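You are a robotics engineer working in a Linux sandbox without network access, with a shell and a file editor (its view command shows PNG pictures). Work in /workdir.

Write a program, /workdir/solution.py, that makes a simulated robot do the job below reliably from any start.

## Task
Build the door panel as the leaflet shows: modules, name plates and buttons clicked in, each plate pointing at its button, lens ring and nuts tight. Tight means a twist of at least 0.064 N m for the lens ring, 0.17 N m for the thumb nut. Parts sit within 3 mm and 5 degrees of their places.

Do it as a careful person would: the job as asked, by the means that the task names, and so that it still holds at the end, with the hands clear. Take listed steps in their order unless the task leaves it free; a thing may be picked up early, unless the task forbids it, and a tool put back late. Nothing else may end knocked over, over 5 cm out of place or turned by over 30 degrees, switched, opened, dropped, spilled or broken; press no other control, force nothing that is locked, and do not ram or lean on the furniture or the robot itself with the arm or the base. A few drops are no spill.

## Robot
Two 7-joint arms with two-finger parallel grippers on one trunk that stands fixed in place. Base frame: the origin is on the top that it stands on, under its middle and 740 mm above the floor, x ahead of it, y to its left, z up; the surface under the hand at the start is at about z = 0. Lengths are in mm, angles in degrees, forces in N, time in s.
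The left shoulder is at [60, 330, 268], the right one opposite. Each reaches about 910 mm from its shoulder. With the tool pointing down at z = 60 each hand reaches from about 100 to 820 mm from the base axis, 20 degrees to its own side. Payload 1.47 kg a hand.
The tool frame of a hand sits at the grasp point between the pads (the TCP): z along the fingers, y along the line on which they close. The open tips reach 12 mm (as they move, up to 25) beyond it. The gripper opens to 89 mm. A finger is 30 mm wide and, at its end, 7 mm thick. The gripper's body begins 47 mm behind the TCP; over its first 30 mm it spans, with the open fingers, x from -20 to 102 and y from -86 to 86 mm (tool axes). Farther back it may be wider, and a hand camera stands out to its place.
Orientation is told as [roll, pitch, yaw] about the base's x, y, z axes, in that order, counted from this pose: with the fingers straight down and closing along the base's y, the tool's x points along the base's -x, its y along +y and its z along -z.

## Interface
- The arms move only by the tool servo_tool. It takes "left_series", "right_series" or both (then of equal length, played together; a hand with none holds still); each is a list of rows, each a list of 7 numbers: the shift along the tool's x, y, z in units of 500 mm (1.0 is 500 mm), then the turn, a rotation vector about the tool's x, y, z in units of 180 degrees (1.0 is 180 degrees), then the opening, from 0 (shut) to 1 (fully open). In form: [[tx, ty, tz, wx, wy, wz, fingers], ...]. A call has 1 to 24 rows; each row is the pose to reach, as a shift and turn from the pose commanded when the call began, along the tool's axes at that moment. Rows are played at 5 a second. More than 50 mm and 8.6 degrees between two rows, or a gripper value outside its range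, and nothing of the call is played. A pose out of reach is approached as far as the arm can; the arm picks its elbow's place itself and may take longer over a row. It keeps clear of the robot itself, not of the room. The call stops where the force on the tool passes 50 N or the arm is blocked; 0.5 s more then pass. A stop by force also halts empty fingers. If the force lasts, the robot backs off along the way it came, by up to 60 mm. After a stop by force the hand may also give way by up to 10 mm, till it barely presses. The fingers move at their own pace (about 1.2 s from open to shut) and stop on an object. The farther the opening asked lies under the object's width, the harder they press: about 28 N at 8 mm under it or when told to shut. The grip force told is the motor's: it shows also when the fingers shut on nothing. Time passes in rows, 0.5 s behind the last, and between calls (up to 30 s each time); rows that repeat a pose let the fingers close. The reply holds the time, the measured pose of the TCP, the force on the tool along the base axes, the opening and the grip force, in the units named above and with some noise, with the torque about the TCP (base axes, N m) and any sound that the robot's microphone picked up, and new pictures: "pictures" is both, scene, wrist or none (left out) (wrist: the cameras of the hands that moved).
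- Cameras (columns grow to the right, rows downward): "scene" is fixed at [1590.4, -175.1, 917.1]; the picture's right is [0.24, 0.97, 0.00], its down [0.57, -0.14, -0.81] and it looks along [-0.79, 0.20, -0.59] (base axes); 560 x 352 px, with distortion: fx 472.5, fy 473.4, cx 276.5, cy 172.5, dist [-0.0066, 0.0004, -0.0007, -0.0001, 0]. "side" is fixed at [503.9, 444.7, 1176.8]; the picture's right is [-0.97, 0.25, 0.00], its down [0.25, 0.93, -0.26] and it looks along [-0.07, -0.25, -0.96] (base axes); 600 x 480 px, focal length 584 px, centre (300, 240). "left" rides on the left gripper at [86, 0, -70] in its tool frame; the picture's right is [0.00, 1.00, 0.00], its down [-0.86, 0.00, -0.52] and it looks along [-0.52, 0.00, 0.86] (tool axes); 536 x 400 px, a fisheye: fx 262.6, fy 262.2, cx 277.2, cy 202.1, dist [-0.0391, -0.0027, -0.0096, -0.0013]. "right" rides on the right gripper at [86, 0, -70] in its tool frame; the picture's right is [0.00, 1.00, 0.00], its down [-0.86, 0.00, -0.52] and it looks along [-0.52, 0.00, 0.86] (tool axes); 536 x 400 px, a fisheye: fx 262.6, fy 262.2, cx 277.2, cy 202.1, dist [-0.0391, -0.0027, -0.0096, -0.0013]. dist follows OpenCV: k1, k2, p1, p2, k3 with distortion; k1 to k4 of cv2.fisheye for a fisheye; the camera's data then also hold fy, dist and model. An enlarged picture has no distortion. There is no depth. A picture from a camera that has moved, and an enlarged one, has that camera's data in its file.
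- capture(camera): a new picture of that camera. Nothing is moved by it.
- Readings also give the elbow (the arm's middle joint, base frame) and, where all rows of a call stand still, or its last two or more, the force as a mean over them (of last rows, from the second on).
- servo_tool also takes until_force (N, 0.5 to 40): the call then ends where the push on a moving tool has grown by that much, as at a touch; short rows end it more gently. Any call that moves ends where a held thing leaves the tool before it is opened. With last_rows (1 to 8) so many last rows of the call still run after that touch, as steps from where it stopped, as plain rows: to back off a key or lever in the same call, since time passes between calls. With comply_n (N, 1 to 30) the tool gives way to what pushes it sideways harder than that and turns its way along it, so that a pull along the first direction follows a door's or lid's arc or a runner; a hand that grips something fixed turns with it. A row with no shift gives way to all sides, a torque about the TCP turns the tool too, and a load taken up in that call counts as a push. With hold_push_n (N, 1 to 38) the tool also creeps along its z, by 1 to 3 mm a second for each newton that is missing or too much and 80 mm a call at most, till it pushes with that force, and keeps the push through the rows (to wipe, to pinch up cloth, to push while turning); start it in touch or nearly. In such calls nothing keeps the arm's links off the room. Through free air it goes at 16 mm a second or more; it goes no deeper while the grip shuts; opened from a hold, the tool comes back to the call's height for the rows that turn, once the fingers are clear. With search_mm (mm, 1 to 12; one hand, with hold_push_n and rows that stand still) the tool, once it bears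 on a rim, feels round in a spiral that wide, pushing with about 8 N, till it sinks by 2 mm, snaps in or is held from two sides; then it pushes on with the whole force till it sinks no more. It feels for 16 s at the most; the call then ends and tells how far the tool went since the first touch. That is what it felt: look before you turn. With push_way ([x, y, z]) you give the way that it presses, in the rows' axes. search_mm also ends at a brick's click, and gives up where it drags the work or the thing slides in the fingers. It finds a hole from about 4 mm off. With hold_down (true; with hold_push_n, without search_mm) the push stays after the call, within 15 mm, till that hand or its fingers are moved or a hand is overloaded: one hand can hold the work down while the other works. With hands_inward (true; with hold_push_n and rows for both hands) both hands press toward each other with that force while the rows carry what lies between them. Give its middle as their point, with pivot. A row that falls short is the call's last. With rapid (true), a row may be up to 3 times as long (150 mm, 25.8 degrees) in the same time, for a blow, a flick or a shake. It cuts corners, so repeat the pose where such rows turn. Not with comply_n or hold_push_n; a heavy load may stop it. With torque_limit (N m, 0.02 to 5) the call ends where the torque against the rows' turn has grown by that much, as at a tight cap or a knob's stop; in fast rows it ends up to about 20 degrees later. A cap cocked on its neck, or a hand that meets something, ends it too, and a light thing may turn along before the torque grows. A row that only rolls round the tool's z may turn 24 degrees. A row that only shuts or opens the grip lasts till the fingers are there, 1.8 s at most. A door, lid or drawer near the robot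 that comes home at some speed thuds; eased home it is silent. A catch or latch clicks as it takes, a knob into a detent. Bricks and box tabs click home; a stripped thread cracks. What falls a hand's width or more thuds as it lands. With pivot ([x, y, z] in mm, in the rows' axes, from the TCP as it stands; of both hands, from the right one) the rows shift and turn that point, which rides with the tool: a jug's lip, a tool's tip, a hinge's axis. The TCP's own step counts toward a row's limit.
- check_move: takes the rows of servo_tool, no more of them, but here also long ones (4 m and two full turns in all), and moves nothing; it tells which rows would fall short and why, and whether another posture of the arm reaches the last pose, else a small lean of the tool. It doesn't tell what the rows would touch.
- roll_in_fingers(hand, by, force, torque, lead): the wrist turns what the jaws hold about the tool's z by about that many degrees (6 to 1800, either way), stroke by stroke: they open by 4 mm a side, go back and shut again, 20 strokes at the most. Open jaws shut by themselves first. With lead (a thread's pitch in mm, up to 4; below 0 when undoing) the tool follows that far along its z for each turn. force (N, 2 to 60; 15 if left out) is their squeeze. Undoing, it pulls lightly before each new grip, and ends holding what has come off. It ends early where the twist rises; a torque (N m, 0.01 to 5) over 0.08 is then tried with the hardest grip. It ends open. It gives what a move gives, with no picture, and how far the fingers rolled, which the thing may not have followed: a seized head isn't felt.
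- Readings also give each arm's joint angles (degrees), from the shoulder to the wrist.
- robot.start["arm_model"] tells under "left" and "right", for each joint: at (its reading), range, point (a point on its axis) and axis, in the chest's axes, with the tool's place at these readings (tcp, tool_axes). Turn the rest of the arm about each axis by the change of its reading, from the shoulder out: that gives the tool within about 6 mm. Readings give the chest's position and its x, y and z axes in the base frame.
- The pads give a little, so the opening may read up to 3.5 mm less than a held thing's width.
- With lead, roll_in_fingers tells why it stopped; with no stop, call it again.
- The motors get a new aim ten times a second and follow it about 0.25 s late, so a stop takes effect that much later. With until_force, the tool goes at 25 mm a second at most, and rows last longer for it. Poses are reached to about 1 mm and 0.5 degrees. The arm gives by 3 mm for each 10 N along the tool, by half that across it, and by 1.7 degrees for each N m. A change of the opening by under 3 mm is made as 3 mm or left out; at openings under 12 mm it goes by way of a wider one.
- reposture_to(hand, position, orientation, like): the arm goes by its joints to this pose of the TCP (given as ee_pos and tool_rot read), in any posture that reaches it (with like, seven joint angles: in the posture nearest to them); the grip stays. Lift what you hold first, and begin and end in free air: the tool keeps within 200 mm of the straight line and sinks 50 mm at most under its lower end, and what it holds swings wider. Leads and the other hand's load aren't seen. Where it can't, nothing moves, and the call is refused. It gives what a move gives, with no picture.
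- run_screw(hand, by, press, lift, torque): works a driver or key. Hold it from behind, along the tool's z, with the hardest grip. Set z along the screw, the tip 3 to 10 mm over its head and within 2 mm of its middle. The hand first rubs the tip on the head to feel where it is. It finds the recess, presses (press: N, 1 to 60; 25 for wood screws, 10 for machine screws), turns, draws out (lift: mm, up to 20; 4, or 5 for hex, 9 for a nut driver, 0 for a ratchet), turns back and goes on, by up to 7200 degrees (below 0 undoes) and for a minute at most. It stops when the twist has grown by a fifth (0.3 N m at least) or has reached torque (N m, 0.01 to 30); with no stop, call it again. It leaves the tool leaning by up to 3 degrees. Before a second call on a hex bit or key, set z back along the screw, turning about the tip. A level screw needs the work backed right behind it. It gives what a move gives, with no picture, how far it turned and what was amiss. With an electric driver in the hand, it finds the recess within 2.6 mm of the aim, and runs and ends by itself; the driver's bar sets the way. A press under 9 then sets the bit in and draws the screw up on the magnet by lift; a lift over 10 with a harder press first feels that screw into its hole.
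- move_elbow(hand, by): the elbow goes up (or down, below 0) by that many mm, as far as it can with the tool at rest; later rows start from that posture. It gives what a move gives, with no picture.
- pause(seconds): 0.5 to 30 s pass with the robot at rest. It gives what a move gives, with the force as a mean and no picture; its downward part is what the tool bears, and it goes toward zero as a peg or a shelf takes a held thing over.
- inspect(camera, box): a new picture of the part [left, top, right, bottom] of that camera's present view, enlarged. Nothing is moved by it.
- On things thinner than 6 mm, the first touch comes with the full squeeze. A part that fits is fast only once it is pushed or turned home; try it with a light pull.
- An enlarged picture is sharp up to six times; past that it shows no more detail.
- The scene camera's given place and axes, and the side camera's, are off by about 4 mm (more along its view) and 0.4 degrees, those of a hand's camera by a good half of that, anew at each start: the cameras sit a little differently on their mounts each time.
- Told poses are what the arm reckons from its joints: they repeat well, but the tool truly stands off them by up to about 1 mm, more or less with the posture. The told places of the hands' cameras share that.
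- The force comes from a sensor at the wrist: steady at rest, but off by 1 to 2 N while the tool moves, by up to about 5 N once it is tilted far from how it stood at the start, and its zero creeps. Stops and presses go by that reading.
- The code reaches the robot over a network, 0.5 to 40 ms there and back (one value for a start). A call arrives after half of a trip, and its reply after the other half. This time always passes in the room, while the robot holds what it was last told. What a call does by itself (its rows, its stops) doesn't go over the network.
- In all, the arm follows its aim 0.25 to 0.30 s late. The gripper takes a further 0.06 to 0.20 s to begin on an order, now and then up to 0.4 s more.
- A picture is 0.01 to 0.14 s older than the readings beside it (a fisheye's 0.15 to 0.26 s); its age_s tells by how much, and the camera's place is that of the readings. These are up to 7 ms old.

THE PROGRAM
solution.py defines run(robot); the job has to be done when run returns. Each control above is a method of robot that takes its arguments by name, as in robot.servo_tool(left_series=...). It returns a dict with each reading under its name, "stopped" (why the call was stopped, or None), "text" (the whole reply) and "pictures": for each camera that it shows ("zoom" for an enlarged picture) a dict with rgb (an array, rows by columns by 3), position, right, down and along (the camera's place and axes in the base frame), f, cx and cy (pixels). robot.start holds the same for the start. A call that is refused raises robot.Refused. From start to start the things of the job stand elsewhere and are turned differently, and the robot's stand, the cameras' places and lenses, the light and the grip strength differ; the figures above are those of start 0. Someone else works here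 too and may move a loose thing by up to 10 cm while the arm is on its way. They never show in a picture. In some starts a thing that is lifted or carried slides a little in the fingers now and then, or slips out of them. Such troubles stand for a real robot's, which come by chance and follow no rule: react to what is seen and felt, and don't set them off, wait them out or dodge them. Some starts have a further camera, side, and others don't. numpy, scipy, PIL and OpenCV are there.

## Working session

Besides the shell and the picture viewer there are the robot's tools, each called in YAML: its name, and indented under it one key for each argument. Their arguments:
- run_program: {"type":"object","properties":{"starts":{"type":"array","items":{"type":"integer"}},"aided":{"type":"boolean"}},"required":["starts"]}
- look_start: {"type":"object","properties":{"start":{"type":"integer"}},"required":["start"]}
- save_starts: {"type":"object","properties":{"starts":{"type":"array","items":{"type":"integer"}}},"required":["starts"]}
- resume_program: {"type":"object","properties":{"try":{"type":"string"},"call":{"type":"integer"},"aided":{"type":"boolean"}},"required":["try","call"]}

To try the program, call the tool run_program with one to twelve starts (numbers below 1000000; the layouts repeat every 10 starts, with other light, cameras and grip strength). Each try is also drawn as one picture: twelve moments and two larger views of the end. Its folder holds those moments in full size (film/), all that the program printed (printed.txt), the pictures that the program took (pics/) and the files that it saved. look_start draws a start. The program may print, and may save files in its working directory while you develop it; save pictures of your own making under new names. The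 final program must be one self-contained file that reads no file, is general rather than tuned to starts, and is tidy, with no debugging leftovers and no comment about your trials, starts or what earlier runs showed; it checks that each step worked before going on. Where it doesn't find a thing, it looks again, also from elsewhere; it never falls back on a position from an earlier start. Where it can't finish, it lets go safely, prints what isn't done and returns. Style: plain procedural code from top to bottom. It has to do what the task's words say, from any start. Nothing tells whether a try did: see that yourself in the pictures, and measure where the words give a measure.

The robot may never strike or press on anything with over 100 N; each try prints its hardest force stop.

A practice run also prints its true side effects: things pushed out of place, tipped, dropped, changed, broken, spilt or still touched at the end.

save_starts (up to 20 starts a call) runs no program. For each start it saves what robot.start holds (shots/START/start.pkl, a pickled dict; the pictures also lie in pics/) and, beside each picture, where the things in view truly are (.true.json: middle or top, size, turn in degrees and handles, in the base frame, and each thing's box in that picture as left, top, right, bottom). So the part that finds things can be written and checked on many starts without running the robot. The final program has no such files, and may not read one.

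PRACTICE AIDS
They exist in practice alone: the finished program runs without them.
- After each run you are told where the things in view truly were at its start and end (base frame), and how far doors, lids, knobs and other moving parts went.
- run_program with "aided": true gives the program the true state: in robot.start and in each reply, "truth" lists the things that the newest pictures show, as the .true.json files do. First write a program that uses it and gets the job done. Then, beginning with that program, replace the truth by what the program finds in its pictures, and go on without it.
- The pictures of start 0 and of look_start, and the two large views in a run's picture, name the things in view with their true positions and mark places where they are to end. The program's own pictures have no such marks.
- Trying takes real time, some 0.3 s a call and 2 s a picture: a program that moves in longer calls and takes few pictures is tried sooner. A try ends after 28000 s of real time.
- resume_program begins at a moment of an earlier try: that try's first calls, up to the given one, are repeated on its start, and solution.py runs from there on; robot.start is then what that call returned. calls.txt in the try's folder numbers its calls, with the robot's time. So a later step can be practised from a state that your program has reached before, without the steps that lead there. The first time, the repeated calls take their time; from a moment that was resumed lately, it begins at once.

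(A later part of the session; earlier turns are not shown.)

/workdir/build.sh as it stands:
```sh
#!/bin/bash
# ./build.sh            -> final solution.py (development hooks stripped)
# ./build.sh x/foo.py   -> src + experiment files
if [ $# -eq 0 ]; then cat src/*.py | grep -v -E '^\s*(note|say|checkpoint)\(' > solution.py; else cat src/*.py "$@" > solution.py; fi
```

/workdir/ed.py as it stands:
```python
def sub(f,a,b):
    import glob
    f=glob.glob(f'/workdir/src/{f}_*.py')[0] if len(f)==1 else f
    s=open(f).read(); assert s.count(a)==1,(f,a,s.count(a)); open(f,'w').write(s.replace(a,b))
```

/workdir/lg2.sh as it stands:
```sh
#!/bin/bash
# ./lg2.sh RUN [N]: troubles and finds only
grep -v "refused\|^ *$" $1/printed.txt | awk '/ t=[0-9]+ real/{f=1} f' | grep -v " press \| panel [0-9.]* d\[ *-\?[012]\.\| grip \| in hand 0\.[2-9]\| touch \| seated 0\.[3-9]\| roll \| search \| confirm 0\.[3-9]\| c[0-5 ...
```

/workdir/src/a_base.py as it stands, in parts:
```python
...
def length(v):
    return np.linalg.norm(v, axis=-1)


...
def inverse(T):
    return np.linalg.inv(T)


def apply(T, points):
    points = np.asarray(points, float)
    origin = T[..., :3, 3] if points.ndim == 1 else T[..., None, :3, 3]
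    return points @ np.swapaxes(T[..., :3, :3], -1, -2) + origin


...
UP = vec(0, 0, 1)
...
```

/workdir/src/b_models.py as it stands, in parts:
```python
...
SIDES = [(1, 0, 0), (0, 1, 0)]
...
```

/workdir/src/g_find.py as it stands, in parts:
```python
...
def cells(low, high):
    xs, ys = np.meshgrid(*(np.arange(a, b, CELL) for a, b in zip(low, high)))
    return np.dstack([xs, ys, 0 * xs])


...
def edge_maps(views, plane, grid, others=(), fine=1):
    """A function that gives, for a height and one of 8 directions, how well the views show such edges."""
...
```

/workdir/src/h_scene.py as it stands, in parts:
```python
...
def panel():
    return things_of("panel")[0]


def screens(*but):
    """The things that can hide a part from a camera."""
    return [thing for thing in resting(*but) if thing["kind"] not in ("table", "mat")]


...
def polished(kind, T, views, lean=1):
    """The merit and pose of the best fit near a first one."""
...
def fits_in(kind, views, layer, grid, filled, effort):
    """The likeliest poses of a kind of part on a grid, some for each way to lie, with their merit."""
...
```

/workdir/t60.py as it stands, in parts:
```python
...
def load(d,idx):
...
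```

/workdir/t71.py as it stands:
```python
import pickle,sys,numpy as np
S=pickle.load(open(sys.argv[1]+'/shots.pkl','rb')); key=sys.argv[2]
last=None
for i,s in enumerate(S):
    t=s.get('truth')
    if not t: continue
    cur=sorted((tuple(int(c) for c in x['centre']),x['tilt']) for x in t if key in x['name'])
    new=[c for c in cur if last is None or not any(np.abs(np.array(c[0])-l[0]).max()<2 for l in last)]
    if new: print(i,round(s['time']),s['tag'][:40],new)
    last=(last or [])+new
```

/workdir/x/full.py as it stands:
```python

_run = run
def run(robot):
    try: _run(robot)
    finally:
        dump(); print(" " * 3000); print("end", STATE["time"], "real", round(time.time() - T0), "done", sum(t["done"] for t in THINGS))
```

```bash
cd /workdir; cat src/g_find.py src/g_look.py; cat t81.py t87.py; ./lg2.sh runs/043_start152 | head -40
```

```text
# ---------------------------------------------------------------- searching a plane
# The views are laid onto planes at several heights. Edges that really lie at a height fall
# together there, and a shape is sought by summing them along its own edges.

CELL, LEVEL = 1.5, 4.0
AROUND = np.array(list(product((-1, 0, 1), repeat=3)))


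def cells(low, high):
    xs, ys = np.meshgrid(*(np.arange(a, b, CELL) for a, b in zip(low, high)))
    return np.dstack([xs, ys, 0 * xs])


def shown_cells(view, points, others):
    coarse = points[::6, ::6]
    shown = seen(view, coarse.reshape(-1, 3), others).reshape(coarse.shape[:2])
    shown = np.kron(ndimage.binary_erosion(shown, border_value=1), np.ones((6, 6), int))
    return shown[:points.shape[0], :points.shape[1]]


def edge_maps(views, plane, grid, others=(), fine=1):
    """A function that gives, for a height and one of 8 directions, how well the views show such edges."""
    @lru_cache(maxsize=None)
    def field(level):
        total, count = np.zeros(grid.shape[:2], np.complex64), np.full(grid.shape[:2], 0.4, np.float32)
        points = apply(plane, grid + level * LEVEL * UP)
        for view in views:
            shown = shown_cells(view, points, others)
            for window in ndimage.find_objects(shown):
                pixels = project(view, points[window])
                image = sample(view["colour"], cv2.resize(pixels, None, fx=fine, fy=fine))
                slope = (cv2.Sobel(image, cv2.CV_32F, 1, 0) + 1j * cv2.Sobel(image, cv2.CV_32F, 0, 1)) * fine / 8
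                doubled = np.sum(slope ** 2, 2).reshape(len(pixels), fine, -1, fine).mean((1, 3))
                strength = np.sqrt(np.abs(doubled)) + 1e-3
                total[window] += shown[window] * doubled / strength / (
                    cv2.dilate(strength, np.ones((5, 5))) + 1 + 2 * view["grain"])
                count[window] += shown[window]
        return total / count

    @lru_cache(maxsize=None)
    def layer(level, direction):
        return (-120 * np.real(field(level) * np.exp(-1j * np.pi / 4 * direction))).astype(np.int16)

    return layer


def top_edges(form, T, count):
    """Some of the edge samples that show from above, with rare directions favoured: points, directions."""
    above = apply(inverse(T), T[:3, 3] + 1e5 * UP)
    edges = facing_edges(form["edges"], above, 0.5)
    edges = edges[~hidden(form["solids"], edges[:, :3], above, 0.5)]
    directions = np.round(heading(edges[:, 3:6] @ T[:3, :3].T) / 22.5).astype(int) % 8
    shares = np.cumsum(edges[:, 14] / np.bincount(directions)[directions] ** 0.5)
    chosen = np.searchsorted(shares, (np.arange(count) + 0.5) / count * shares[-1])
    return apply(T, edges[chosen, :3]), directions[chosen].tolist()


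def add_shifted(total, image, shift):
    ends = [[slice(max(0, sign * step), max(0, size + sign * step)) for step, size in zip(shift, total.shape)]
            for sign in (-1, 1)]
    total[tuple(ends[0])] += image[tuple(ends[1])]


def search(form, starts, layer, grid, filled=None):
    """The likeliest places of a shape, each a shift of one of its start poses, with their scores.

    filled tells how likely something lies in each cell: it should under the shape, and not around it.
    """
    best, which = np.full(grid.shape[:2], -9999, np.int16), np.zeros(grid.shape[:2], int)
    filled = None if filled is None else (200 * filled).astype(np.int16)
    for k, T in enumerate(starts):
        points, directions = top_edges(form, T, 80)
        maps = [layer(round(z / LEVEL), direction) for z, direction in zip(points[:, 2], directions)]
        if filled is not None:
            signs = AROUND[(np.abs(AROUND @ T[2, :3]) < 0.6) & AROUND.any(1)][:8]
            probes = [signs * (form["size"] / 2 + margin) for margin in (-4, 12)]
            points = np.r_[points, apply(T, form["middle"] + np.concatenate(probes))]
            maps += [filled] * len(signs) + [-filled // 2] * len(signs)
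        total = np.zeros_like(best)
        for image, shift in zip(maps, np.round(points[:, 1::-1] / CELL).astype(int).tolist()):
            add_shifted(total, image, shift)
        which[total > best] = k
        best = np.maximum(best, total)
    peaks = np.argwhere((best == ndimage.maximum_filter(best, int(form["size"].min() / CELL / 4) | 3)) & (best > 1200))
    peaks = sorted(map(tuple, peaks), key=lambda cell: -best[cell])
    return [(pose(grid[cell]) @ starts[which[cell]], best[cell] / 9600) for cell in peaks[:150]]


def lying(form, up, yaw, height):
    """The shape with this direction up, its middle over the origin and its foot at this height."""
    T = spin(yaw) @ pose(turn=turn_onto(vec(*up), UP))
    return pose(-apply(T, form["middle"]) * (1, 1, 0) + (height - apply(T, form["corners"])[:, 2].min()) * UP) @ T


def period_of(kind, up):
    return PERIOD[kind] if abs(up[2]) == 1 else 360


def ways_to_lie(kind, up, heights):
    form, period = SHAPES[kind], period_of(kind, up)
    count = max(1, round(period * length(form["size"][:2]) / 500))
    return [lying(form, up, period * k / count, height) for k in range(count) for height in heights]


def search_space(form, stacks, points, possible):
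    """The likeliest poses of a shape that lies any way up, with its middle at one of the possible points.

    stacks holds, for each of the 8 directions, the edge maps of all the points' levels.
    """
    longest, count, found = np.argmax(form["size"]), round(0.6 * length(form["size"])), []
    pitches = min(15, 1300 / form["size"][longest]) * np.arange(-4, 5)
    blank = np.where(possible, 0, -9999).astype(np.int16)
    for pitch, roll in np.radians(list(product(pitches, range(0, 360, 15)))):
        up, peaks = np.roll([np.sin(pitch), np.cos(pitch) * np.cos(roll), np.cos(pitch) * np.sin(roll)], longest), []
        for T in spin(np.arange(count) * 360 / count) @ pose(turn=turn_onto(up, UP)) @ pose(-form["middle"]):
            (edges, directions), total = top_edges(form, T, 60), blank.copy()
            shifts = np.round(edges[:, ::-1] / (LEVEL, CELL, CELL)).astype(int)
            for direction, shift in zip(directions, shifts.tolist()):
                add_shifted(total, stacks[direction], shift)
            peaks.append((total.max(), pose(points.reshape(-1, 3)[np.argmax(total)]) @ T))
        found += sorted(peaks, key=lambda peak: -peak[0])[:2]
    return [T for _, T in sorted(found, key=lambda peak: -peak[0])[:80]]


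# ---------------------------------------------------------------- looking

TALL = ("leaflet", "trunk", "column")
SIGHT = unit(vec(-0.23, 0, 1))
SURVEY = [("left", spot) for spot in ((230, 450), (310, 320), (400, 210), (500, 100),
                                      (330, -60), (220, 50), (90, 130), (140, 230))]
SURVEY += [("right", spot) for spot in ((440, 20), (610, -10), (720, -130), (800, -250),
                                        (670, -400), (560, -290), (450, -170), (290, -190))]
TABLE = vec(-590, -245), vec(590, 300)  # where parts can lie, in the panel's frame
BEARINGS = {"left": (-68, 65), "right": (8, 60)}


def gaze(hand, origin, point, facing):
    """The tool pose that puts the camera at the origin and shows the point clear of the fingers."""
    T = spin(np.asarray(facing) + 180) @ DOWN
    return pose(origin, turn_onto(apply(T, SIGHT), point - origin)) @ T @ pose(-MOUNT[hand][:3, 3])


def overview(hand, spot, height=470):
    """A wide view of a spot on the table from high above, or None if there is no way there."""
    point, shoulder = vec(*spot, 0), ARM[hand]["shoulder"] * (1, 1, 0)
    bearing = np.clip(heading(point - shoulder), *BEARINGS[hand])
    origin = shoulder + apply(spin(bearing), (np.clip(length(point - shoulder), 340, 620), 0, height))
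    if travel(hand, gaze(hand, origin, point, bearing), FULL_GAP):
        return photo(hand, [point], 0.47 * length(point - origin))
    return None


def overviews(stops):
    """Wide views of these spots, each by its hand. Every round of looking is from a little elsewhere."""
    STATE["rounds"] += 1
    aside = apply(spin(137 * STATE["rounds"]), (35, 0, 0))[:2] * (STATE["rounds"] > 1)
    return [view for view in (overview(hand, spot + aside) for hand, spot in stops) if view]


def in_sight(hand, points):
    """Whether the hand's camera has a near and free view of the points from above, as it stands."""
    E = tool(hand) @ MOUNT[hand]
    slopes = apply(inverse(E), points)
    slopes = slopes[:, :2] / np.maximum(slopes[:, 2:], 1)
    free = not any(hidden(thing["form"]["solids"], apply(inverse(thing["pose"]), points),
                          apply(inverse(thing["pose"]), E[:3, 3]), 0).any() for thing in things_of(*TALL))
    return (free and np.all((slopes > (-0.7, -0.05)) & (slopes < 0.7)) and length(points - E[:3, 3]).max() < 340
            and angle_between(E[:3, 3] - points, UP).max() < 42)


def come_to_see(hand, point, far, facing, earlier=(), opening=FULL_GAP):
    """Brings the camera that far from a point, facing about that way, and not where earlier ones stood."""
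    ways = np.concatenate([apply(spin(range(0, 360, 30)) @ pose(turn=(0, slant, 0)), UP) for slant in (14, 28, 42)])
    ways, turns = np.tile(ways, (12, 1)), np.repeat(np.arange(-180, 180, 30), len(ways))
    origins = point + far * apply(spin(facing), ways)
    poses = gaze(hand, origins, point, facing + turns)
    cost = np.abs(turns) / 50 + angle_between(poses[:, :3, 2], -UP) / 20 + best_posture(hand, poses)[1]
    if len(earlier):
        cost += np.maximum(26 - angle_between(origins[:, None] - point, np.array(earlier) - point).min(1), 0) / 3
    for thing in things_of(*TALL):
        back = inverse(thing["pose"])
        cost += 10 * hidden(thing["form"]["solids"], apply(back, origins), apply(back, point), -10)
    poses = poses[[k for k in np.argsort(cost)[:60] if cost[k] < np.inf]]
    return any(travel(hand, T, opening) for T in poses[hand_room(hand, poses) > 15][:6])
# plan recovery from the end state of a run
from t60 import *
from mock import Mock
np.set_printoptions(suppress=True,linewidth=200)
for d,name in zip(sys.argv[1::2],sys.argv[2::2]):
    L,g=lib(); exec(open('x/dbg.py').read().replace("pickle.dump(","(lambda *a:0)("),g); s=int(re.search(r'start(\d+)',d)[1]); m=Mock(g,s%10)
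    g['restore'](m,pickle.load(open(d+'/checks.pkl','rb'))[-1]); t=time.time()
    for th in L.loose_parts(name):
        meetings = L.pose((400, 0, 220)) @ L.spin([[180], [0]]) @ L.pose(turn=(-45, 0, 0))
        ps=[L.plan_set_down(th)]
        if name=='rail': ps.append(L.cheapest(L.plan_move(th, goals, 0, 18, hands=[hand]) for hand, goals in zip(L.HANDS, meetings)))
        for p in ps: g['say'](p) if p else print(d,'none')
        print('drag',bool(L.plan_drag(th)),round(time.time()-t))
from t60 import *
np.set_printoptions(suppress=True,linewidth=200)
L,g,V=load('runs/043_start150',[141,155,156,160,161,140])
f=L.SHAPES['nut']; ims=[]
for tilt in (47,53):
  up=(np.sin(np.radians(tilt)),0,np.cos(np.radians(tilt)))
  R=sorted((L.best_fit('nut',[L.pose((475,159,0))@L.lying(f,up,yaw,8)],V[:3],L.screens()) for yaw in range(0,360,20)),key=lambda o:-o[0])
  m,_,T=R[0]; m2,T=L.polished('nut',T,V[:3]); print(tilt,[round(r[0],2) for r in R[:5]],round(m2,2),T[2,:3].round(2),L.apply(T,f['middle']).round(1),[round(L.edge_score(f,T,[v]),2) for v in V])
for v in V:
    e=L.visible_edges(f,T,v,L.screens()); P=L.project(v,L.apply(T,e[:,:3])); c=P.mean(0); r=np.ptp(P,axis=0).max()*.75; k=500/2/r
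    im=cv2.warpAffine(v['rgb'][...,::-1],np.array([[k,0,250-k*c[0]],[0,k,250-k*c[1]]]),(500,500))
    for p in (P-c)*k+250: cv2.circle(im,tuple(p.round().astype(int).tolist()),2,(0,0,255),-1)
    ims.append(im)
cv2.imwrite('v/b.png',np.vstack([np.hstack(ims[:3]),np.hstack(ims[3:])]))
speaker: the fingers did not close on the speaker
 341 speaker 0.68 d[ 663.7 -397.9 0. ] r[ -0. 0. 174.8] 
nut: the fingers met something on the way to the nut
nut: the nut does not get tight
end 1400.9 real 2701 done 16
```

```bash
cd /workdir; cat t60.py | head -40; cat res.py | head -60; ./lg2.sh runs/043_start150 | head -30; ./lg.py runs/043_start150 | tail -60
```

```text
# general search for a tumbled part, offline
from dev import *
import time,sys,re
def load(d,idx):
    L,g=lib(); S=pickle.load(open(d+'/shots.pkl','rb')); start=int(re.search(r'start(\d+)',d)[1])
    class R: pass
    R.start=pickle.load(open(f'shots/{start%10}/start.pkl','rb')); g['begin'](R); V=[]
    for i in idx:
        p=dict(S[i],rgb=cv2.imdecode(S[i]['rgb'],1)); T=np.eye(4); T[:3,3],T[:3,:3]=p['pose']; L.MOUNT[p['hand']]=p['mount']
        V.append(L.make_view(p,p['hand'],T,p['gap']))
    L.THINGS.clear()
    for n,k,T,h in S[idx[0]]['things']: L.add_thing(n,k,T)
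    return L,g,V
if __name__=='__main__':
    for d in('runs/036_start97','runs/036_start98'):
        S=pickle.load(open(d+'/shots.pkl','rb')); print([i for i,s in enumerate(S) if 'find_on_panel' in s['tag']][:14])
#!/usr/bin/env python3
# ./res.py RUN_DIR            lists checkpoints;   ./res.py RUN_DIR K [x/exp.py]   builds solution.py that resumes there
import sys,pickle,base64,os,zlib
d=sys.argv[1]; C=pickle.load(open(d+'/checks.pkl','rb')); calls=[l.split() for l in open(d+'/calls.txt') if l.split()[0].isdigit()]
num=lambda c:max([int(l[0]) for l in calls if float(l[1])<=c['time']+.01] or [0])
if len(sys.argv)<3:
    print(' | '.join(f"{k} {c['tag']} call {num(c)}" for k,c in enumerate(C))); sys.exit()
c=C[int(sys.argv[2])]
open('x/res.py','w').write(f"""
import base64, zlib
CHECK = pickle.loads(zlib.decompress(base64.b64decode({base64.b64encode(zlib.compress(pickle.dumps(c)))!r})))
def begin(robot): restore(robot, CHECK)
def look_around(): return []
""")
os.system('./build.sh x/dbg.py x/res.py '+' '.join(sys.argv[3:])+' x/full.py'); print(c['tag'],'call',num(c))
speaker t=392 right c10.6 w54 A[ 4 653 38 -20 -28 -41] B[ 66 633 55 -35 -28 129]
 446 speaker 0.52 d[349.9 255.9 30. ] r[ 13.1 -89.3 13.1] 
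speaker t=446 right c9.9 w54 A[ 67 624 50 -34 -29 130] B[ 39 494 67 -45 -5 -84]
 782 green plate 0.38 d[115.2 57.7 0. ] r[-0. 0. 23.] 
nut: the nut slipped out of the fingers
 1724 tumbled 0.23 d[469. 157.3 11.6] r[-33.4 14.2 -87.8] 
 2070 tumbled 0.21 d[472.7 155.5 9.5] r[-17. 13.3 20.2] 
nut: the nut is not in sight
 2447 tumbled 0.21 d[466.9 160.3 16.3] r[ 89.5 1.1 127.6] 
nut: the nut is not in sight
 2721 tumbled 0.21 d[471.3 154.1 10.6] r[ 5.8 41.9 126. ] 
nut: the nut is not in sight
 3037 tumbled 0.20 d[472.7 159.5 8.6] r[13.9 5.9 80.9] 
nut: the nut is not in sight
 3358 tumbled 0.21 d[472.9 157. 9.1] r[-6.4 14.1 36.8] 
nut: the nut is not in sight
 3644 tumbled 0.20 d[468.9 161.8 12.3] r[ 13.7 31. -23.5] 
nut: the nut is not in sight
 3898 tumbled 0.23 d[472.1 156.2 9.2] r[ -22.4 -22.5 -172.9] 
nut: the nut is not in sight
Giving up: the nut is not in sight. Parts not in place: nut
end 3921.6 real 5793 done 15
   188 reader 0.72 d[ 625.2 -130. 8. ] r[ -0. 0. -42.1]
   188 camera 0.63 d[ 551.9 -260.9 6.4] r[ 12.4 10.4 -175.3]
   188 rail 0.52 d[495.1 70.4 8. ] r[ 0. 0. 134.9]
   188 block 0.50 d[169.1 448. 0. ] r[ -0. -0. -173.]
   188 block 0.46 d[400.4 325.7 0. ] r[ 0. -0. -125.1]
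   188 speaker 0.45 d[ 725.1 -295.3 33.1] r[ -52.5 -162. -8.3]
   232 rail 0.39 d[601.8 108.9 4.6] r[ 5.4 9.8 146.6]
   321 ring 0.60 d[ 718.2 -203.5 8. ] r[ -0. -0. 135.1]
   321 button 0.53 d[300.3 152.9 7.5] r[ 0. 0. 147.2]
   321 nut 0.53 d[210.3 317.3 8. ] r[ -0. 0. 147.]
   321 white plate 0.51 d[146.9 177.8 7.7] r[ 0. 0. 90.1]
   321 nut 0.50 d[236.1 356.9 8. ] r[ -0. 0. 135.1]
   321 button 0.49 d[167.3 259.4 7.5] r[ -0. -0. 134.9]
   321 button 0.48 d[244.2 186.4 7.5] r[ 0. 0. 123.1]
   321 yellow plate 0.46 d[237. 131.1 8. ] r[ -0. 0. 135.1]
   321 green plate 0.46 d[85. 6.5 0. ] r[-0. 0. 22.8]
camera t=321 right c1.6 w54 A[ 7 498 51 7 6 -3] B[ 30 508 67 14 4 -75]
speaker t=392 right c10.6 w54 A[ 4 653 38 -20 -28 -41] B[ 66 633 55 -35 -28 129]
   446 speaker 0.52 d[349.9 255.9 30. ] r[ 13.1 -89.3 13.1]
speaker t=446 right c9.9 w54 A[ 67 624 50 -34 -29 130] B[ 39 494 67 -45 -5 -84]
   485 in hand 0.62 d[-1.3 -0.1 -0.5] r[-0. 1.6 0. ]
reader t=505 right c0.4 w54 A[ 19 599 49 0 0 -62] B[ 42 492 65 0 0 -87] +S
ring t=546 right c1.4 w29 A[ 11 670 37 0 0 -3] B[ 31 506 81 0 0 -76] +S R737.0 R1.0
white plate t=655 right c0.2 w18 A[ 80 516 42 0 0 -80] B[ 47 505 74 0 0 -2] +S
yellow plate t=698 right c0.8 w18 A[ 69 497 43 0 0 -24] B[ 50 507 74 0 0 -5] +S
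   782 green plate 0.38 d[115.2 57.7 0. ] r[-0. 0. 23.]
green plate t=782 right c4.2 w30 A[ 81 395 33 0 0 -58] B[ 55 509 72 0 0 80]
button t=843 right c2.1 w16 A[ 64 540 43 -14 5 69] B[ 47 475 74 0 15 -2] +S
button t=890 right c2.0 w16 A[ 80 599 44 15 2 -83] B[ 51 475 75 6 14 -24] +S
button t=935 right c1.2 w16 A[ 70 548 42 0 0 101] B[ 55 481 74 0 0 -10] +S
rail t=980 left c0.4 w3 A[-31 505 50 0 0 -14] B[-47 491 80 0 0 2]
rail t=1014 left c2.5 w3 A[-22 587 47 -8 3 169] B[-37 495 80 0 0 -8]
block t=1047 left c1.1 w32 A[ -1 347 38 8 12 -34] B[-42 347 80 15 -1 -93]
block t=1074 left c5.8 w32 A[ 52 172 40 -21 21 45] B[-44 635 82 30 0 -91]
   1099 in hand 0.44 d[-1.7 -0.1 1.9] r[-0.2 4.3 -0.1]
nut t=1110 right c0.4 w23 A[ 77 664 38 0 0 -85] B[ 59 505 92 0 0 -104] R320.0 R1.0
nut t=1324 right c1.1 w23 A[ 76 703 40 0 -15 -1] B[ 61 629 40 14 -4 74]
nut t=1350 left c0.4 w23 A[-19 322 38 0 0 93] B[-43 635 92 0 0 -92]
nut: the nut slipped out of the fingers
   1724 tumbled 0.23 d[469. 157.3 11.6] r[-33.4 14.2 -87.8]
   2070 tumbled 0.21 d[472.7 155.5 9.5] r[-17. 13.3 20.2]
nut: the nut is not in sight
   2447 tumbled 0.21 d[466.9 160.3 16.3] r[ 89.5 1.1 127.6]
nut: the nut is not in sight
   2721 tumbled 0.21 d[471.3 154.1 10.6] r[ 5.8 41.9 126. ]
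nut: the nut is not in sight
   3037 tumbled 0.20 d[472.7 159.5 8.6] r[13.9 5.9 80.9]
nut: the nut is not in sight
   3358 tumbled 0.21 d[472.9 157. 9.1] r[-6.4 14.1 36.8]
nut: the nut is not in sight
   3644 tumbled 0.20 d[468.9 161.8 12.3] r[ 13.7 31. -23.5]
nut: the nut is not in sight
   3898 tumbled 0.23 d[472.1 156.2 9.2] r[ -22.4 -22.5 -172.9]
nut: the nut is not in sight
Giving up: the nut is not in sight. Parts not in place: nut
end 3921.6 real 5793 done 15
```

```bash
cd /workdir; python3 - <<'E'
from ed import sub
sub('b','ring=[UP, SIDES[0]], button=[UP, -UP, SIDES[0]], nut=[UP, -UP, SIDES[0]], panel=[UP],','ring=[UP, SIDES[0]], button=[UP, -UP, SIDES[0]], nut=[UP, -UP, SIDES[0], (0.79, 0, 0.62)], panel=[UP],')
E
./res.py runs/043_start150; ./res.py runs/043_start159;  ./lg.py runs/043_start159 | sed -n '17,60p' | cut -c1-150; ./lg.py runs/043_start152 | grep -n -A3 -B3 nut: | cut -c1-150;  ./lg.py runs/043_start151 | grep -n -A3 -B3 nut: | cut -c1-150
```

```text
0 camera call 219 | 1 speaker call 253 | 2 reader call 324 | 3 ring call 354 | 4 white plate call 378 | 5 yellow plate call 411 | 6 green plate call 443 | 7 button call 507 | 8 button call 540 | 9 button call 569 | 10 rail call 600 | 11 rail call 625 | 12 block call 649 | 13 block call 670 | 14 nut call 691 | 15 nut call 720 | 16 nut call 751 | 17 nut call 1149 | 18 nut call 1353 | 19 nut call 1515 | 20 nut call 1697 | 21 nut call 1879 | 22 nut call 2039
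0 camera call 208 | 1 camera call 220 | 2 speaker call 268 | 3 reader call 301 | 4 ring call 354 | 5 white plate call 379 | 6 yellow plate call 409 | 7 green plate call 442 | 8 button call 475 | 9 button call 508 | 10 button call 536 | 11 rail call 569 | 12 rail call 590 | 13 rail call 600 | 14 block call 654 | 15 block call 680 | 16 block call 690 | 17 block call 932 | 18 block call 1062 | 19 block call 1187 | 20 block call 1311 | 21 block call 1447 | 22 block call 1577
camera t=293 right c2.0 w54 A[ 7 546 49 0 0 78] B[ 22 479 65 0 0 -67]
camera: the camera slipped out of the fingers
   354 camera 0.72 d[ 604.3 -262.6 8. ] r[ 0. -0. -89.4]
camera t=354 right c2.7 w54 A[ 6 547 49 0 0 -95] B[ 22 479 65 0 0 -67]
speaker t=398 right c2.0 w54 A[-10 634 41 0 0 -40] B[ 29 458 65 0 0 -74]
   reposture REFUSED right [ 142. -18. -110.] [29. 6. 0.] True 121.0
reader t=439 right c4.3 w36 A[ 15 706 45 -1 -14 -1] B[ 14 612 43 3 -15 11]
reader t=472 right c3.6 w54 A[ 15 616 52 -15 -3 -80] B[ 36 447 68 -15 -2 -81]
   489 in hand 0.59 d[1.3 0.1 0.2] r[ 0. -1.3 0. ]
ring t=508 right c2.6 w29 A[ 6 658 38 3 -6 6] B[ 23 474 81 0 0 -68]
   reposture REFUSED right [ 152. -15. -127.] [23. 9. 0.] True 127.0 +S R750.0 R2.0
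white plate t=619 right c1.8 w18 A[ 85 530 38 7 8 -93] B[ 41 464 74 -1 15 5]
   636 in hand 0.49 d[-1.9 -0. -1.2] r[-0. 3.2 -0. ] +S
yellow plate t=665 right c0.8 w18 A[ 66 432 43 0 0 -20] B[ 45 455 74 0 0 0] +S
green plate t=705 right c5.7 w30 A[ 82 318 35 15 -2 -98] B[ 49 453 75 -15 1 86]
button t=744 right c0.5 w16 A[ 76 567 41 0 0 -98] B[ 40 425 72 0 0 5] +S
button t=790 right c1.2 w16 A[ 72 516 42 0 0 -55] B[ 45 424 74 0 0 0] +S
button t=826 right c1.2 w16 A[ 64 509 42 0 0 -10] B[ 49 425 74 0 0 -4] +S
rail t=869 left c0.4 w3 A[-38 544 50 0 0 -7] B[-52 545 80 0 0 7]
rail t=899 left c0.4 w3 A[-28 658 46 -5 2 -32] B[-43 541 80 0 0 -1]
rail: the rail slipped out of the fingers
   923 seated 0.08 d[ 0.2 0.1 -0.5] r[ 1. 0.3 -180. ]
   954 rail 0.46 d[531.3 -28.1 8. ] r[ -0. -0. -51.5]
rail t=954 right c0.4 w3 A[ 33 565 50 0 0 96] B[ 36 487 80 0 0 99]
block t=994 left c0.8 w32 A[-28 391 41 0 0 60] B[-49 397 75 0 0 -86]
   1032 seated 0.30 d[-0.1 0.2 1.9] r[ 0.9 -0.3 -0.1]
block t=1032 left c1.3 w32 A[-13 322 46 -8 5 -90] B[-47 685 81 0 0 92]
block: the block slipped out of the fingers
   1191 tumbled -0.13 d[445.6 -47.1 64.4] r[ 69.1 30.8 -118.9]
   1403 tumbled 0.11 d[346.9 -84.9 25.7] r[-33.9 78.9 36.2]
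block: the block is not in sight
   1614 tumbled 0.12 d[350.8 -79.3 15.1] r[ 24.8 -57.6 39.1]
block: the block is not in sight
   1813 tumbled 0.00 d[402.7 22.6 23. ] r[-32. 73.7 37.3]
block: the block is not in sight
   2008 tumbled 0.10 d[354.8 -78.3 21.4] r[ 71. 30.4 -120.1]
block: the block is not in sight
   2218 tumbled 0.11 d[ 365.7 -103.3 26.5] r[-31.6 80.5 36.5]
block: the block is not in sight
   2430 tumbled 0.12 d[360.8 -83.9 21.9] r[ 71.7 30. -119.5]
block: the block is not in sight
   2623 tumbled -0.21 d[451.5 -98.6 70.9] r[ 45.6 112.3 -29.3]
block: the block is not in sight
Giving up: the block is not in sight. Parts not in place: block, nut, nut
33-block t=792 right c0.5 w32 A[ 70 676 41 0 0 -25] B[ 59 505 75 0 0 -14]
34-block t=827 left c1.2 w32 A[-23 450 47 0 0 -28] B[-43 635 81 0 0 88]
35-nut t=862 right c1.2 w23 A[ 78 669 38 0 0 20] B[ 59 505 92 0 0 -104]
36:nut: the fingers met something on the way to the nut
37-nut t=887 right c2.0 w23 A[ 78 669 38 0 0 -17] B[ 59 505 92 0 0 -104]
38:nut: the fingers met something on the way to the nut
39-nut t=897 right c2.7 w23 A[ 78 669 38 0 0 -52] B[ 59 505 92 0 0 -104] R386.0 R380.0
40-nut t=1145 left c1.1 w23 A[ -3 335 33 -10 8 -40] B[-43 635 95 0 0 -92]
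41-!! STOP 1336.9 roll_in_fingers {'hand': 'left', 'by': 1800, 'force': 15, 'torque': 0.27, 'lead': 1.0} fingers rolled: 284.0 | strokes: 3 | stopped:
42:nut: the nut does not get tight
43-nut t=1353 right c0.1 w23 A[ 26 519 88 0 0 -105] B[ 26 519 88 0 0 109] R17.0 R36.0
44-end 1400.9 real 2701 done 16
44-   1116 seated 0.30 d[ 0.3 -0. -0.5] r[-0.1 0.8 0. ]
45-nut t=1116 right c0.2 w23 A[ 75 664 38 0 0 26] B[ 59 505 92 0 0 -68]
46-!! STOP 1169.0 roll_in_fingers {'hand': 'right', 'by': 1800, 'force': 15, 'torque': 0.27, 'lead': 1.0} fingers rolled: 130.0 | strokes: 2 | stopped
47:nut: the nut does not get tight
48-   1184 seated 0.02 d[-0. -0. 5.] r[0. 0. 0.]
49-   1444 tumbled 0.39 d[289.7 78.8 73.9] r[-170.3 -56.4 0.4]
50-nut t=1444 left c8.3 w23 A[ 27 210 32 -38 -10 105] B[ -24 437 42 -44 9 -101]
```

```bash
cd /workdir; cat > t88.py <<'E'
# find_parts on recorded views of a tilted nut
from t60 import *
np.set_printoptions(suppress=True,linewidth=200)
S=pickle.load(open('runs/043_start150/shots.pkl','rb'))
print([(i,s['tag'][-40:]) for i,s in enumerate(S) if i>132 and i<165])
for idx in ([141,155,156],[140,141],[155,156],[160,161]):
    L,g,V=load('runs/043_start150',idx)
    spot=L.apply(L.inverse(L.panel()['pose']),(473,158,8))[:2]
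    window=L.cells(spot-32,spot+32); layer=L.edge_maps(V,L.panel()['pose'],window,L.screens(),fine=3)
    inside=(L.length(window[...,:2]-spot)<12).astype(np.float32)
    for effort in (1,2):
        t=time.time()
        fits=sorted(L.fits_in('nut',V,layer,window,inside,effort),key=lambda o:-o[0])
        R=sorted([L.polished('nut',T,V) for _,_,T in fits[:6]],key=lambda o:-o[0])
        print(idx,effort,[(round(m,2),round(float(np.degrees(np.arccos(T[2,2]))))) for m,T in R],round(time.time()-t))
E
./build.sh x/dbg.py x/full.py; python3 t88.py
```

```text
[(133, 'overview<<genexpr><overviews'), (134, 'overview<<genexpr><overviews'), (135, 'overview<<genexpr><overviews'), (136, 'study<find_parts<find_again'), (137, 'study<find_parts<find_again'), (138, 'study<find_parts<find_again'), (139, 'study<find_parts<find_again'), (140, 'study<find_parts<find_again'), (141, 'study<find_parts<find_again'), (142, 'overview<<genexpr><overviews'), (143, 'overview<<genexpr><overviews'), (144, 'overview<<genexpr><overviews'), (145, 'overview<<genexpr><overviews'), (146, 'overview<<genexpr><overviews'), (147, 'overview<<genexpr><overviews'), (148, 'overview<<genexpr><overviews'), (149, 'overview<<genexpr><overviews'), (150, 'overview<<genexpr><overviews'), (151, 'overview<<genexpr><overviews'), (152, 'overview<<genexpr><overviews'), (153, 'overview<<genexpr><overviews'), (154, 'overview<<genexpr><overviews'), (155, 'study<find_parts<find_again'), (156, 'study<find_parts<find_again'), (157, 'study<find_parts<find_again'), (158, 'study<find_parts<find_again'), (159, 'study<find_parts<find_again'), (160, 'study<fit_tumbled<find_tumbled'), (161, 'study<fit_tumbled<find_tumbled'), (162, 'study<fit_tumbled<find_tumbled'), (163, 'study<fit_tumbled<find_tumbled'), (164, 'study<fit_tumbled<find_tumbled')]
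[141, 155, 156] 1 [(np.float64(0.38), 52), (np.float64(0.37), 52), (np.float64(0.2), 0), (np.float64(0.19), 0), (np.float64(0.17), 38), (np.float64(0.14), 65)] 8
[141, 155, 156] 2 [(np.float64(0.38), 52), (np.float64(0.37), 52), (np.float64(0.2), 1), (np.float64(0.18), 75), (np.float64(0.17), 38), (np.float64(0.14), 65)] 10
[140, 141] 1 [(np.float64(0.29), 54), (np.float64(0.18), 52), (np.float64(0.17), 55), (np.float64(0.15), 0), (np.float64(0.14), 180), (np.float64(0.11), 91)] 4
[140, 141] 2 [(np.float64(0.29), 54), (np.float64(0.18), 52), (np.float64(0.17), 55), (np.float64(0.15), 53), (np.float64(0.14), 11), (np.float64(0.14), 179)] 7
[155, 156] 1 [(np.float64(0.36), 53), (np.float64(0.2), 41), (np.float64(0.2), 0), (np.float64(0.19), 0), (np.float64(0.17), 40), (np.float64(0.15), 0)] 5
[155, 156] 2 [(np.float64(0.36), 52), (np.float64(0.2), 41), (np.float64(0.17), 40), (np.float64(0.17), 78), (np.float64(0.16), 91), (np.float64(0.16), 40)] 8
[160, 161] 1 [(np.float64(0.36), 52), (np.float64(0.21), 39), (np.float64(0.2), 14), (np.float64(0.19), 78), (np.float64(0.19), 0), (np.float64(0.15), 0)] 5
[160, 161] 2 [(np.float64(0.36), 52), (np.float64(0.21), 39), (np.float64(0.2), 14), (np.float64(0.18), 1), (np.float64(0.14), 0), (np.float64(0.14), 90)] 7
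```

```bash
cd /workdir; ./lg.py runs/043_start152 1145 1400 | cut -c1-420 | head -50; echo; ./lg.py runs/043_start151 1116 1200 | cut -c1-420 | head -40
```

```text
   1145 panel 0.48 d[-0.2 1. -0.1] r[-0. 0. -0.]
   1145 seated 0.48 d[-0. -0. -0.1] r[ 0.1 -0. -0. ]
nut t=1145 left c1.1 w23 A[ -3 335 33 -10 8 -40] B[-43 635 95 0 0 -92]
   1157 confirm 0.48 d[ 0. 0.6 -0. ] r[-0. 0. 0.1]
   1166 grip -0.20 d[-0.1 0. -0.1] r[-0. 0. -0.]
   1172 in hand 0.47 d[-0.1 0. -0. ] r[ 0. -0.2 -0. ]
   1172 panel 0.43 d[-1.7 -0.2 -0.4] r[ 0. -0. -0.]
   1178 touch 0.00 d[1.2 0. 6. ] r[-0. -0.1 0.3] row 7 : TOUCH F[-0.1, 2.7, 0.8]
   1238 roll 0.00 d[ 0. -0.3 -0.7] r[ -1.2 0.5 -80.2] fingers rolled: 980.0 | strokes: 6 F[0.3, -0.4, 0.7]
   1299 roll 0.00 d[-0. -0. -0.2] r[ -0.3 0.8 -90.6] fingers rolled: 910.0 | strokes: 6 F[-0.4, 0.9, 0.0]
!! STOP 1336.9 roll_in_fingers {'hand': 'left', 'by': 1800, 'force': 15, 'torque': 0.27, 'lead': 1.0} fingers rolled: 284.0 | strokes: 3 | stopped: the grip shut on nothi
   1337 roll 0.00 d[0.2 0.4 2.4] r[ 1.1 0.2 38.5] fingers rolled: 284.0 | strokes: 3 | stopped: the grip shut on nothing F[0.6, -0.4, 0.8]
nut: the nut does not get tight
   1353 panel 0.47 d[ 0.4 -1. 0.2] r[-0. -0. -0.]
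   1353 seated 0.49 d[ 0.1 -0. 0.1] r[0.1 0.1 0. ]
nut t=1353 right c0.1 w23 A[ 26 519 88 0 0 -105] B[ 26 519 88 0 0 109]
   1358 confirm 0.54 d[-0.9 0.4 0. ] r[0. 0. 0.]
   1362 grip 0.10 d[-0.2 0.1 0.4] r[0.1 0.1 0. ]
   1375 roll 0.00 d[ 0. 0.1 -0.1] r[ -0.4 -0.1 -24.3] fingers rolled: 17.0 | strokes: 2 | stopped: TIGHT F[-0.6, 0.6, -0.3]
   1391 roll 0.00 d[ 0. 0.3 -0.5] r[ -0.7 -0.1 -68.8] fingers rolled: 36.0 | strokes: 2 | stopped: TIGHT F[0.7, -0.4, 0.5]
   1393 panel 0.47 d[-0.8 0. -0.5] r[ 0. -0. -0.1]
   1393 seated 0.55 d[-0. 0.1 0.8] r[-0. -0. -0.]
end 1400.9 real 2701 done 16

   1116 panel 0.39 d[0.7 0.2 0.3] r[ 0. -0. 0.]
   1116 seated 0.30 d[ 0.3 -0. -0.5] r[-0.1 0.8 0. ]
nut t=1116 right c0.2 w23 A[ 75 664 38 0 0 26] B[ 59 505 92 0 0 -68]
   1132 confirm 0.51 d[ 0.3 0.7 -0. ] r[ 0. 0. -0.]
   1137 grip -0.20 d[ 0.1 0.6 -0.5] r[ 0.2 -0. 0.2]
   1143 in hand 0.48 d[-0.2 -0. -0. ] r[-0. -0. -0.]
   1143 panel 0.50 d[0.2 0.9 0.2] r[ 0. 0. -0.]
   1149 touch 0.00 d[ 0.1 -0.1 6. ] r[-0.3 0.2 0.2] row 7 : TOUCH F[0.6, 0.8, -2.4]
!! STOP 1169.0 roll_in_fingers {'hand': 'right', 'by': 1800, 'force': 15, 'torque': 0.27, 'lead': 1.0} fingers rolled: 130.0 | strokes: 2 | stopped: the grip shut on noth
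   1169 roll 0.00 d[0.6 0.2 2.6] r[ 0.5 -0.1 50. ] fingers rolled: 130.0 | strokes: 2 | stopped: the grip shut on nothing F[-0.2, -1.0, 0.2]
nut: the nut does not get tight
   1184 panel 0.47 d[-0. 0.3 0.2] r[ 0. -0. -0.]
   1184 seated 0.02 d[-0. -0. 5.] r[0. 0. 0.]
```

```bash
cd /workdir; ./lg.py runs/043_start152 862 935 | cut -c1-250 | head -60; ./lg.py runs/043_start151 | tail -12 | cut -c1-200
```

```text
   862 panel 0.51 d[ 0.8 -0.4 0.2] r[ 0. -0. 0.]
   862 seated 0.35 d[-0. -0. 0.5] r[ 0.4 -0. 0.2]
nut t=862 right c1.2 w23 A[ 78 669 38 0 0 20] B[ 59 505 92 0 0 -104]
   880 confirm 0.43 d[-0.5 -0.8 -0. ] r[0. 0. 0.]
nut: the fingers met something on the way to the nut
nut t=887 right c2.0 w23 A[ 78 669 38 0 0 -17] B[ 59 505 92 0 0 -104]
   889 confirm 0.51 d[-0.2 0.6 -0. ] r[-0. -0. 0.]
nut: the fingers met something on the way to the nut
nut t=897 right c2.7 w23 A[ 78 669 38 0 0 -52] B[ 59 505 92 0 0 -104]
   899 confirm 0.56 d[-0.2 0.1 -0. ] r[-0. -0. -0.]
   905 grip -0.20 d[ 0.6 -0.1 -0.4] r[-0. -0.1 -0.1]
   910 in hand 0.51 d[-0.2 0. -0. ] r[-0. -0.1 -0. ]
   910 panel 0.47 d[-0.4 1.4 -0.4] r[-0. 0. 0.]
   916 touch 0.00 d[ 0.3 -1.2 6.6] r[-0.2 -0.3 -0.1] row 7 : TOUCH F[2.4, 3.9, -1.7]
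   1184 seated 0.02 d[-0. -0. 5.] r[0. 0. 0.]
   1444 tumbled 0.39 d[289.7 78.8 73.9] r[-170.3 -56.4 0.4]
nut t=1444 left c8.3 w23 A[ 27 210 32 -38 -10 105] B[ -24 437 42 -44 9 -101]
   1534 nut 0.50 d[448.7 137.7 8. ] r[ 0. 0. 123.]
nut t=1534 right c0.4 w23 A[ 50 608 38 0 0 -31] B[ 59 505 92 0 0 -68] R286.0 R1.0
nut t=1738 right c11.9 w23 A[ 62 457 80 -29 -34 138] B[ 49 607 44 45 -3 86]
   1817 nut 0.34 d[456.3 133.2 18.2] r[-25.8 -83.4 -46.7]
nut t=1817 right c6.9 w23 A[ 52 612 40 -39 5 82] B[ 56 635 42 39 -23 59]
   1856 confirm 0.34 d[ 0.2 1.4 -2.3] r[-0.7 -0. 0. ]
   1903 nut 0.50 d[409. 211.4 8. ] r[ -0. 0. 123.]
nut t=1903 left c0.3 w23 A[-19 368 38 0 0 -1] B[-43 635 92 0 0 -56] R235.0 R175.0
end 2126.4 real 3692 done 16
```

```bash
cd /workdir; ./lg.py runs/043_start151 | sed -n '1,44p' | cut -c1-170 | grep -n -i "nut\|block"; python3 t71.py runs/043_start151 nut | cut -c1-200 | tail -40
```

```text
6:   169 block 0.51 d[405.7 306.8 5.4] r[ 3.3 7.7 122.9]
7:   169 block 0.48 d[286.8 305.9 8. ] r[ -0. -0. 134.9]
12:   266 nut 0.52 d[227.9 313.1 8. ] r[ -0. 0. 147.]
16:   266 nut 0.44 d[262.7 408.5 10.3] r[-42.8 -73.8 -29. ]
38:block t=983 left c0.5 w32 A[ -3 349 38 -5 5 37] B[-41 348 74 0 0 86]
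40:block t=1008 right c3.0 w32 A[ 70 675 47 0 0 155] B[ 26 518 81 0 0 19]
41:block: the block slipped out of the fingers
42:   1080 block 0.54 d[450.6 129. 8. ] r[-0. 0. 51.6]
43:block t=1080 left c1.3 w32 A[-27 439 47 0 0 -11] B[-43 635 81 0 0 -92]
0 14 overview<<genexpr><overviews [((228, 313, 16), 0), ((258, 415, 11), 84)]
151 1143 measure<set_in<bring [((322, 102, 97), 0)]
153 1182 study<left_in_seat<install [((290, 79, 66), 180)]
192 1497 measure<put_down<fetch [((450, 138, 85), 1)]
193 1511 overview<<genexpr><overviews [((449, 138, 16), 0)]
201 1738 seat_view<check_seat<screw [((323, 102, 66), 0)]
203 1766 measure<put_down<fetch [((449, 138, 90), 90)]
204 1787 overview<<genexpr><overviews [((452, 139, 19), 84)]
212 1867 measure<put_down<fetch [((409, 212, 87), 1)]
213 1886 overview<<genexpr><overviews [((409, 212, 16), 0)]
223 1924 measure<set_in<bring [((527, -101, 98), 1)]
225 2116 seat_view<check_seat<screw [((526, -102, 66), 0)]
```

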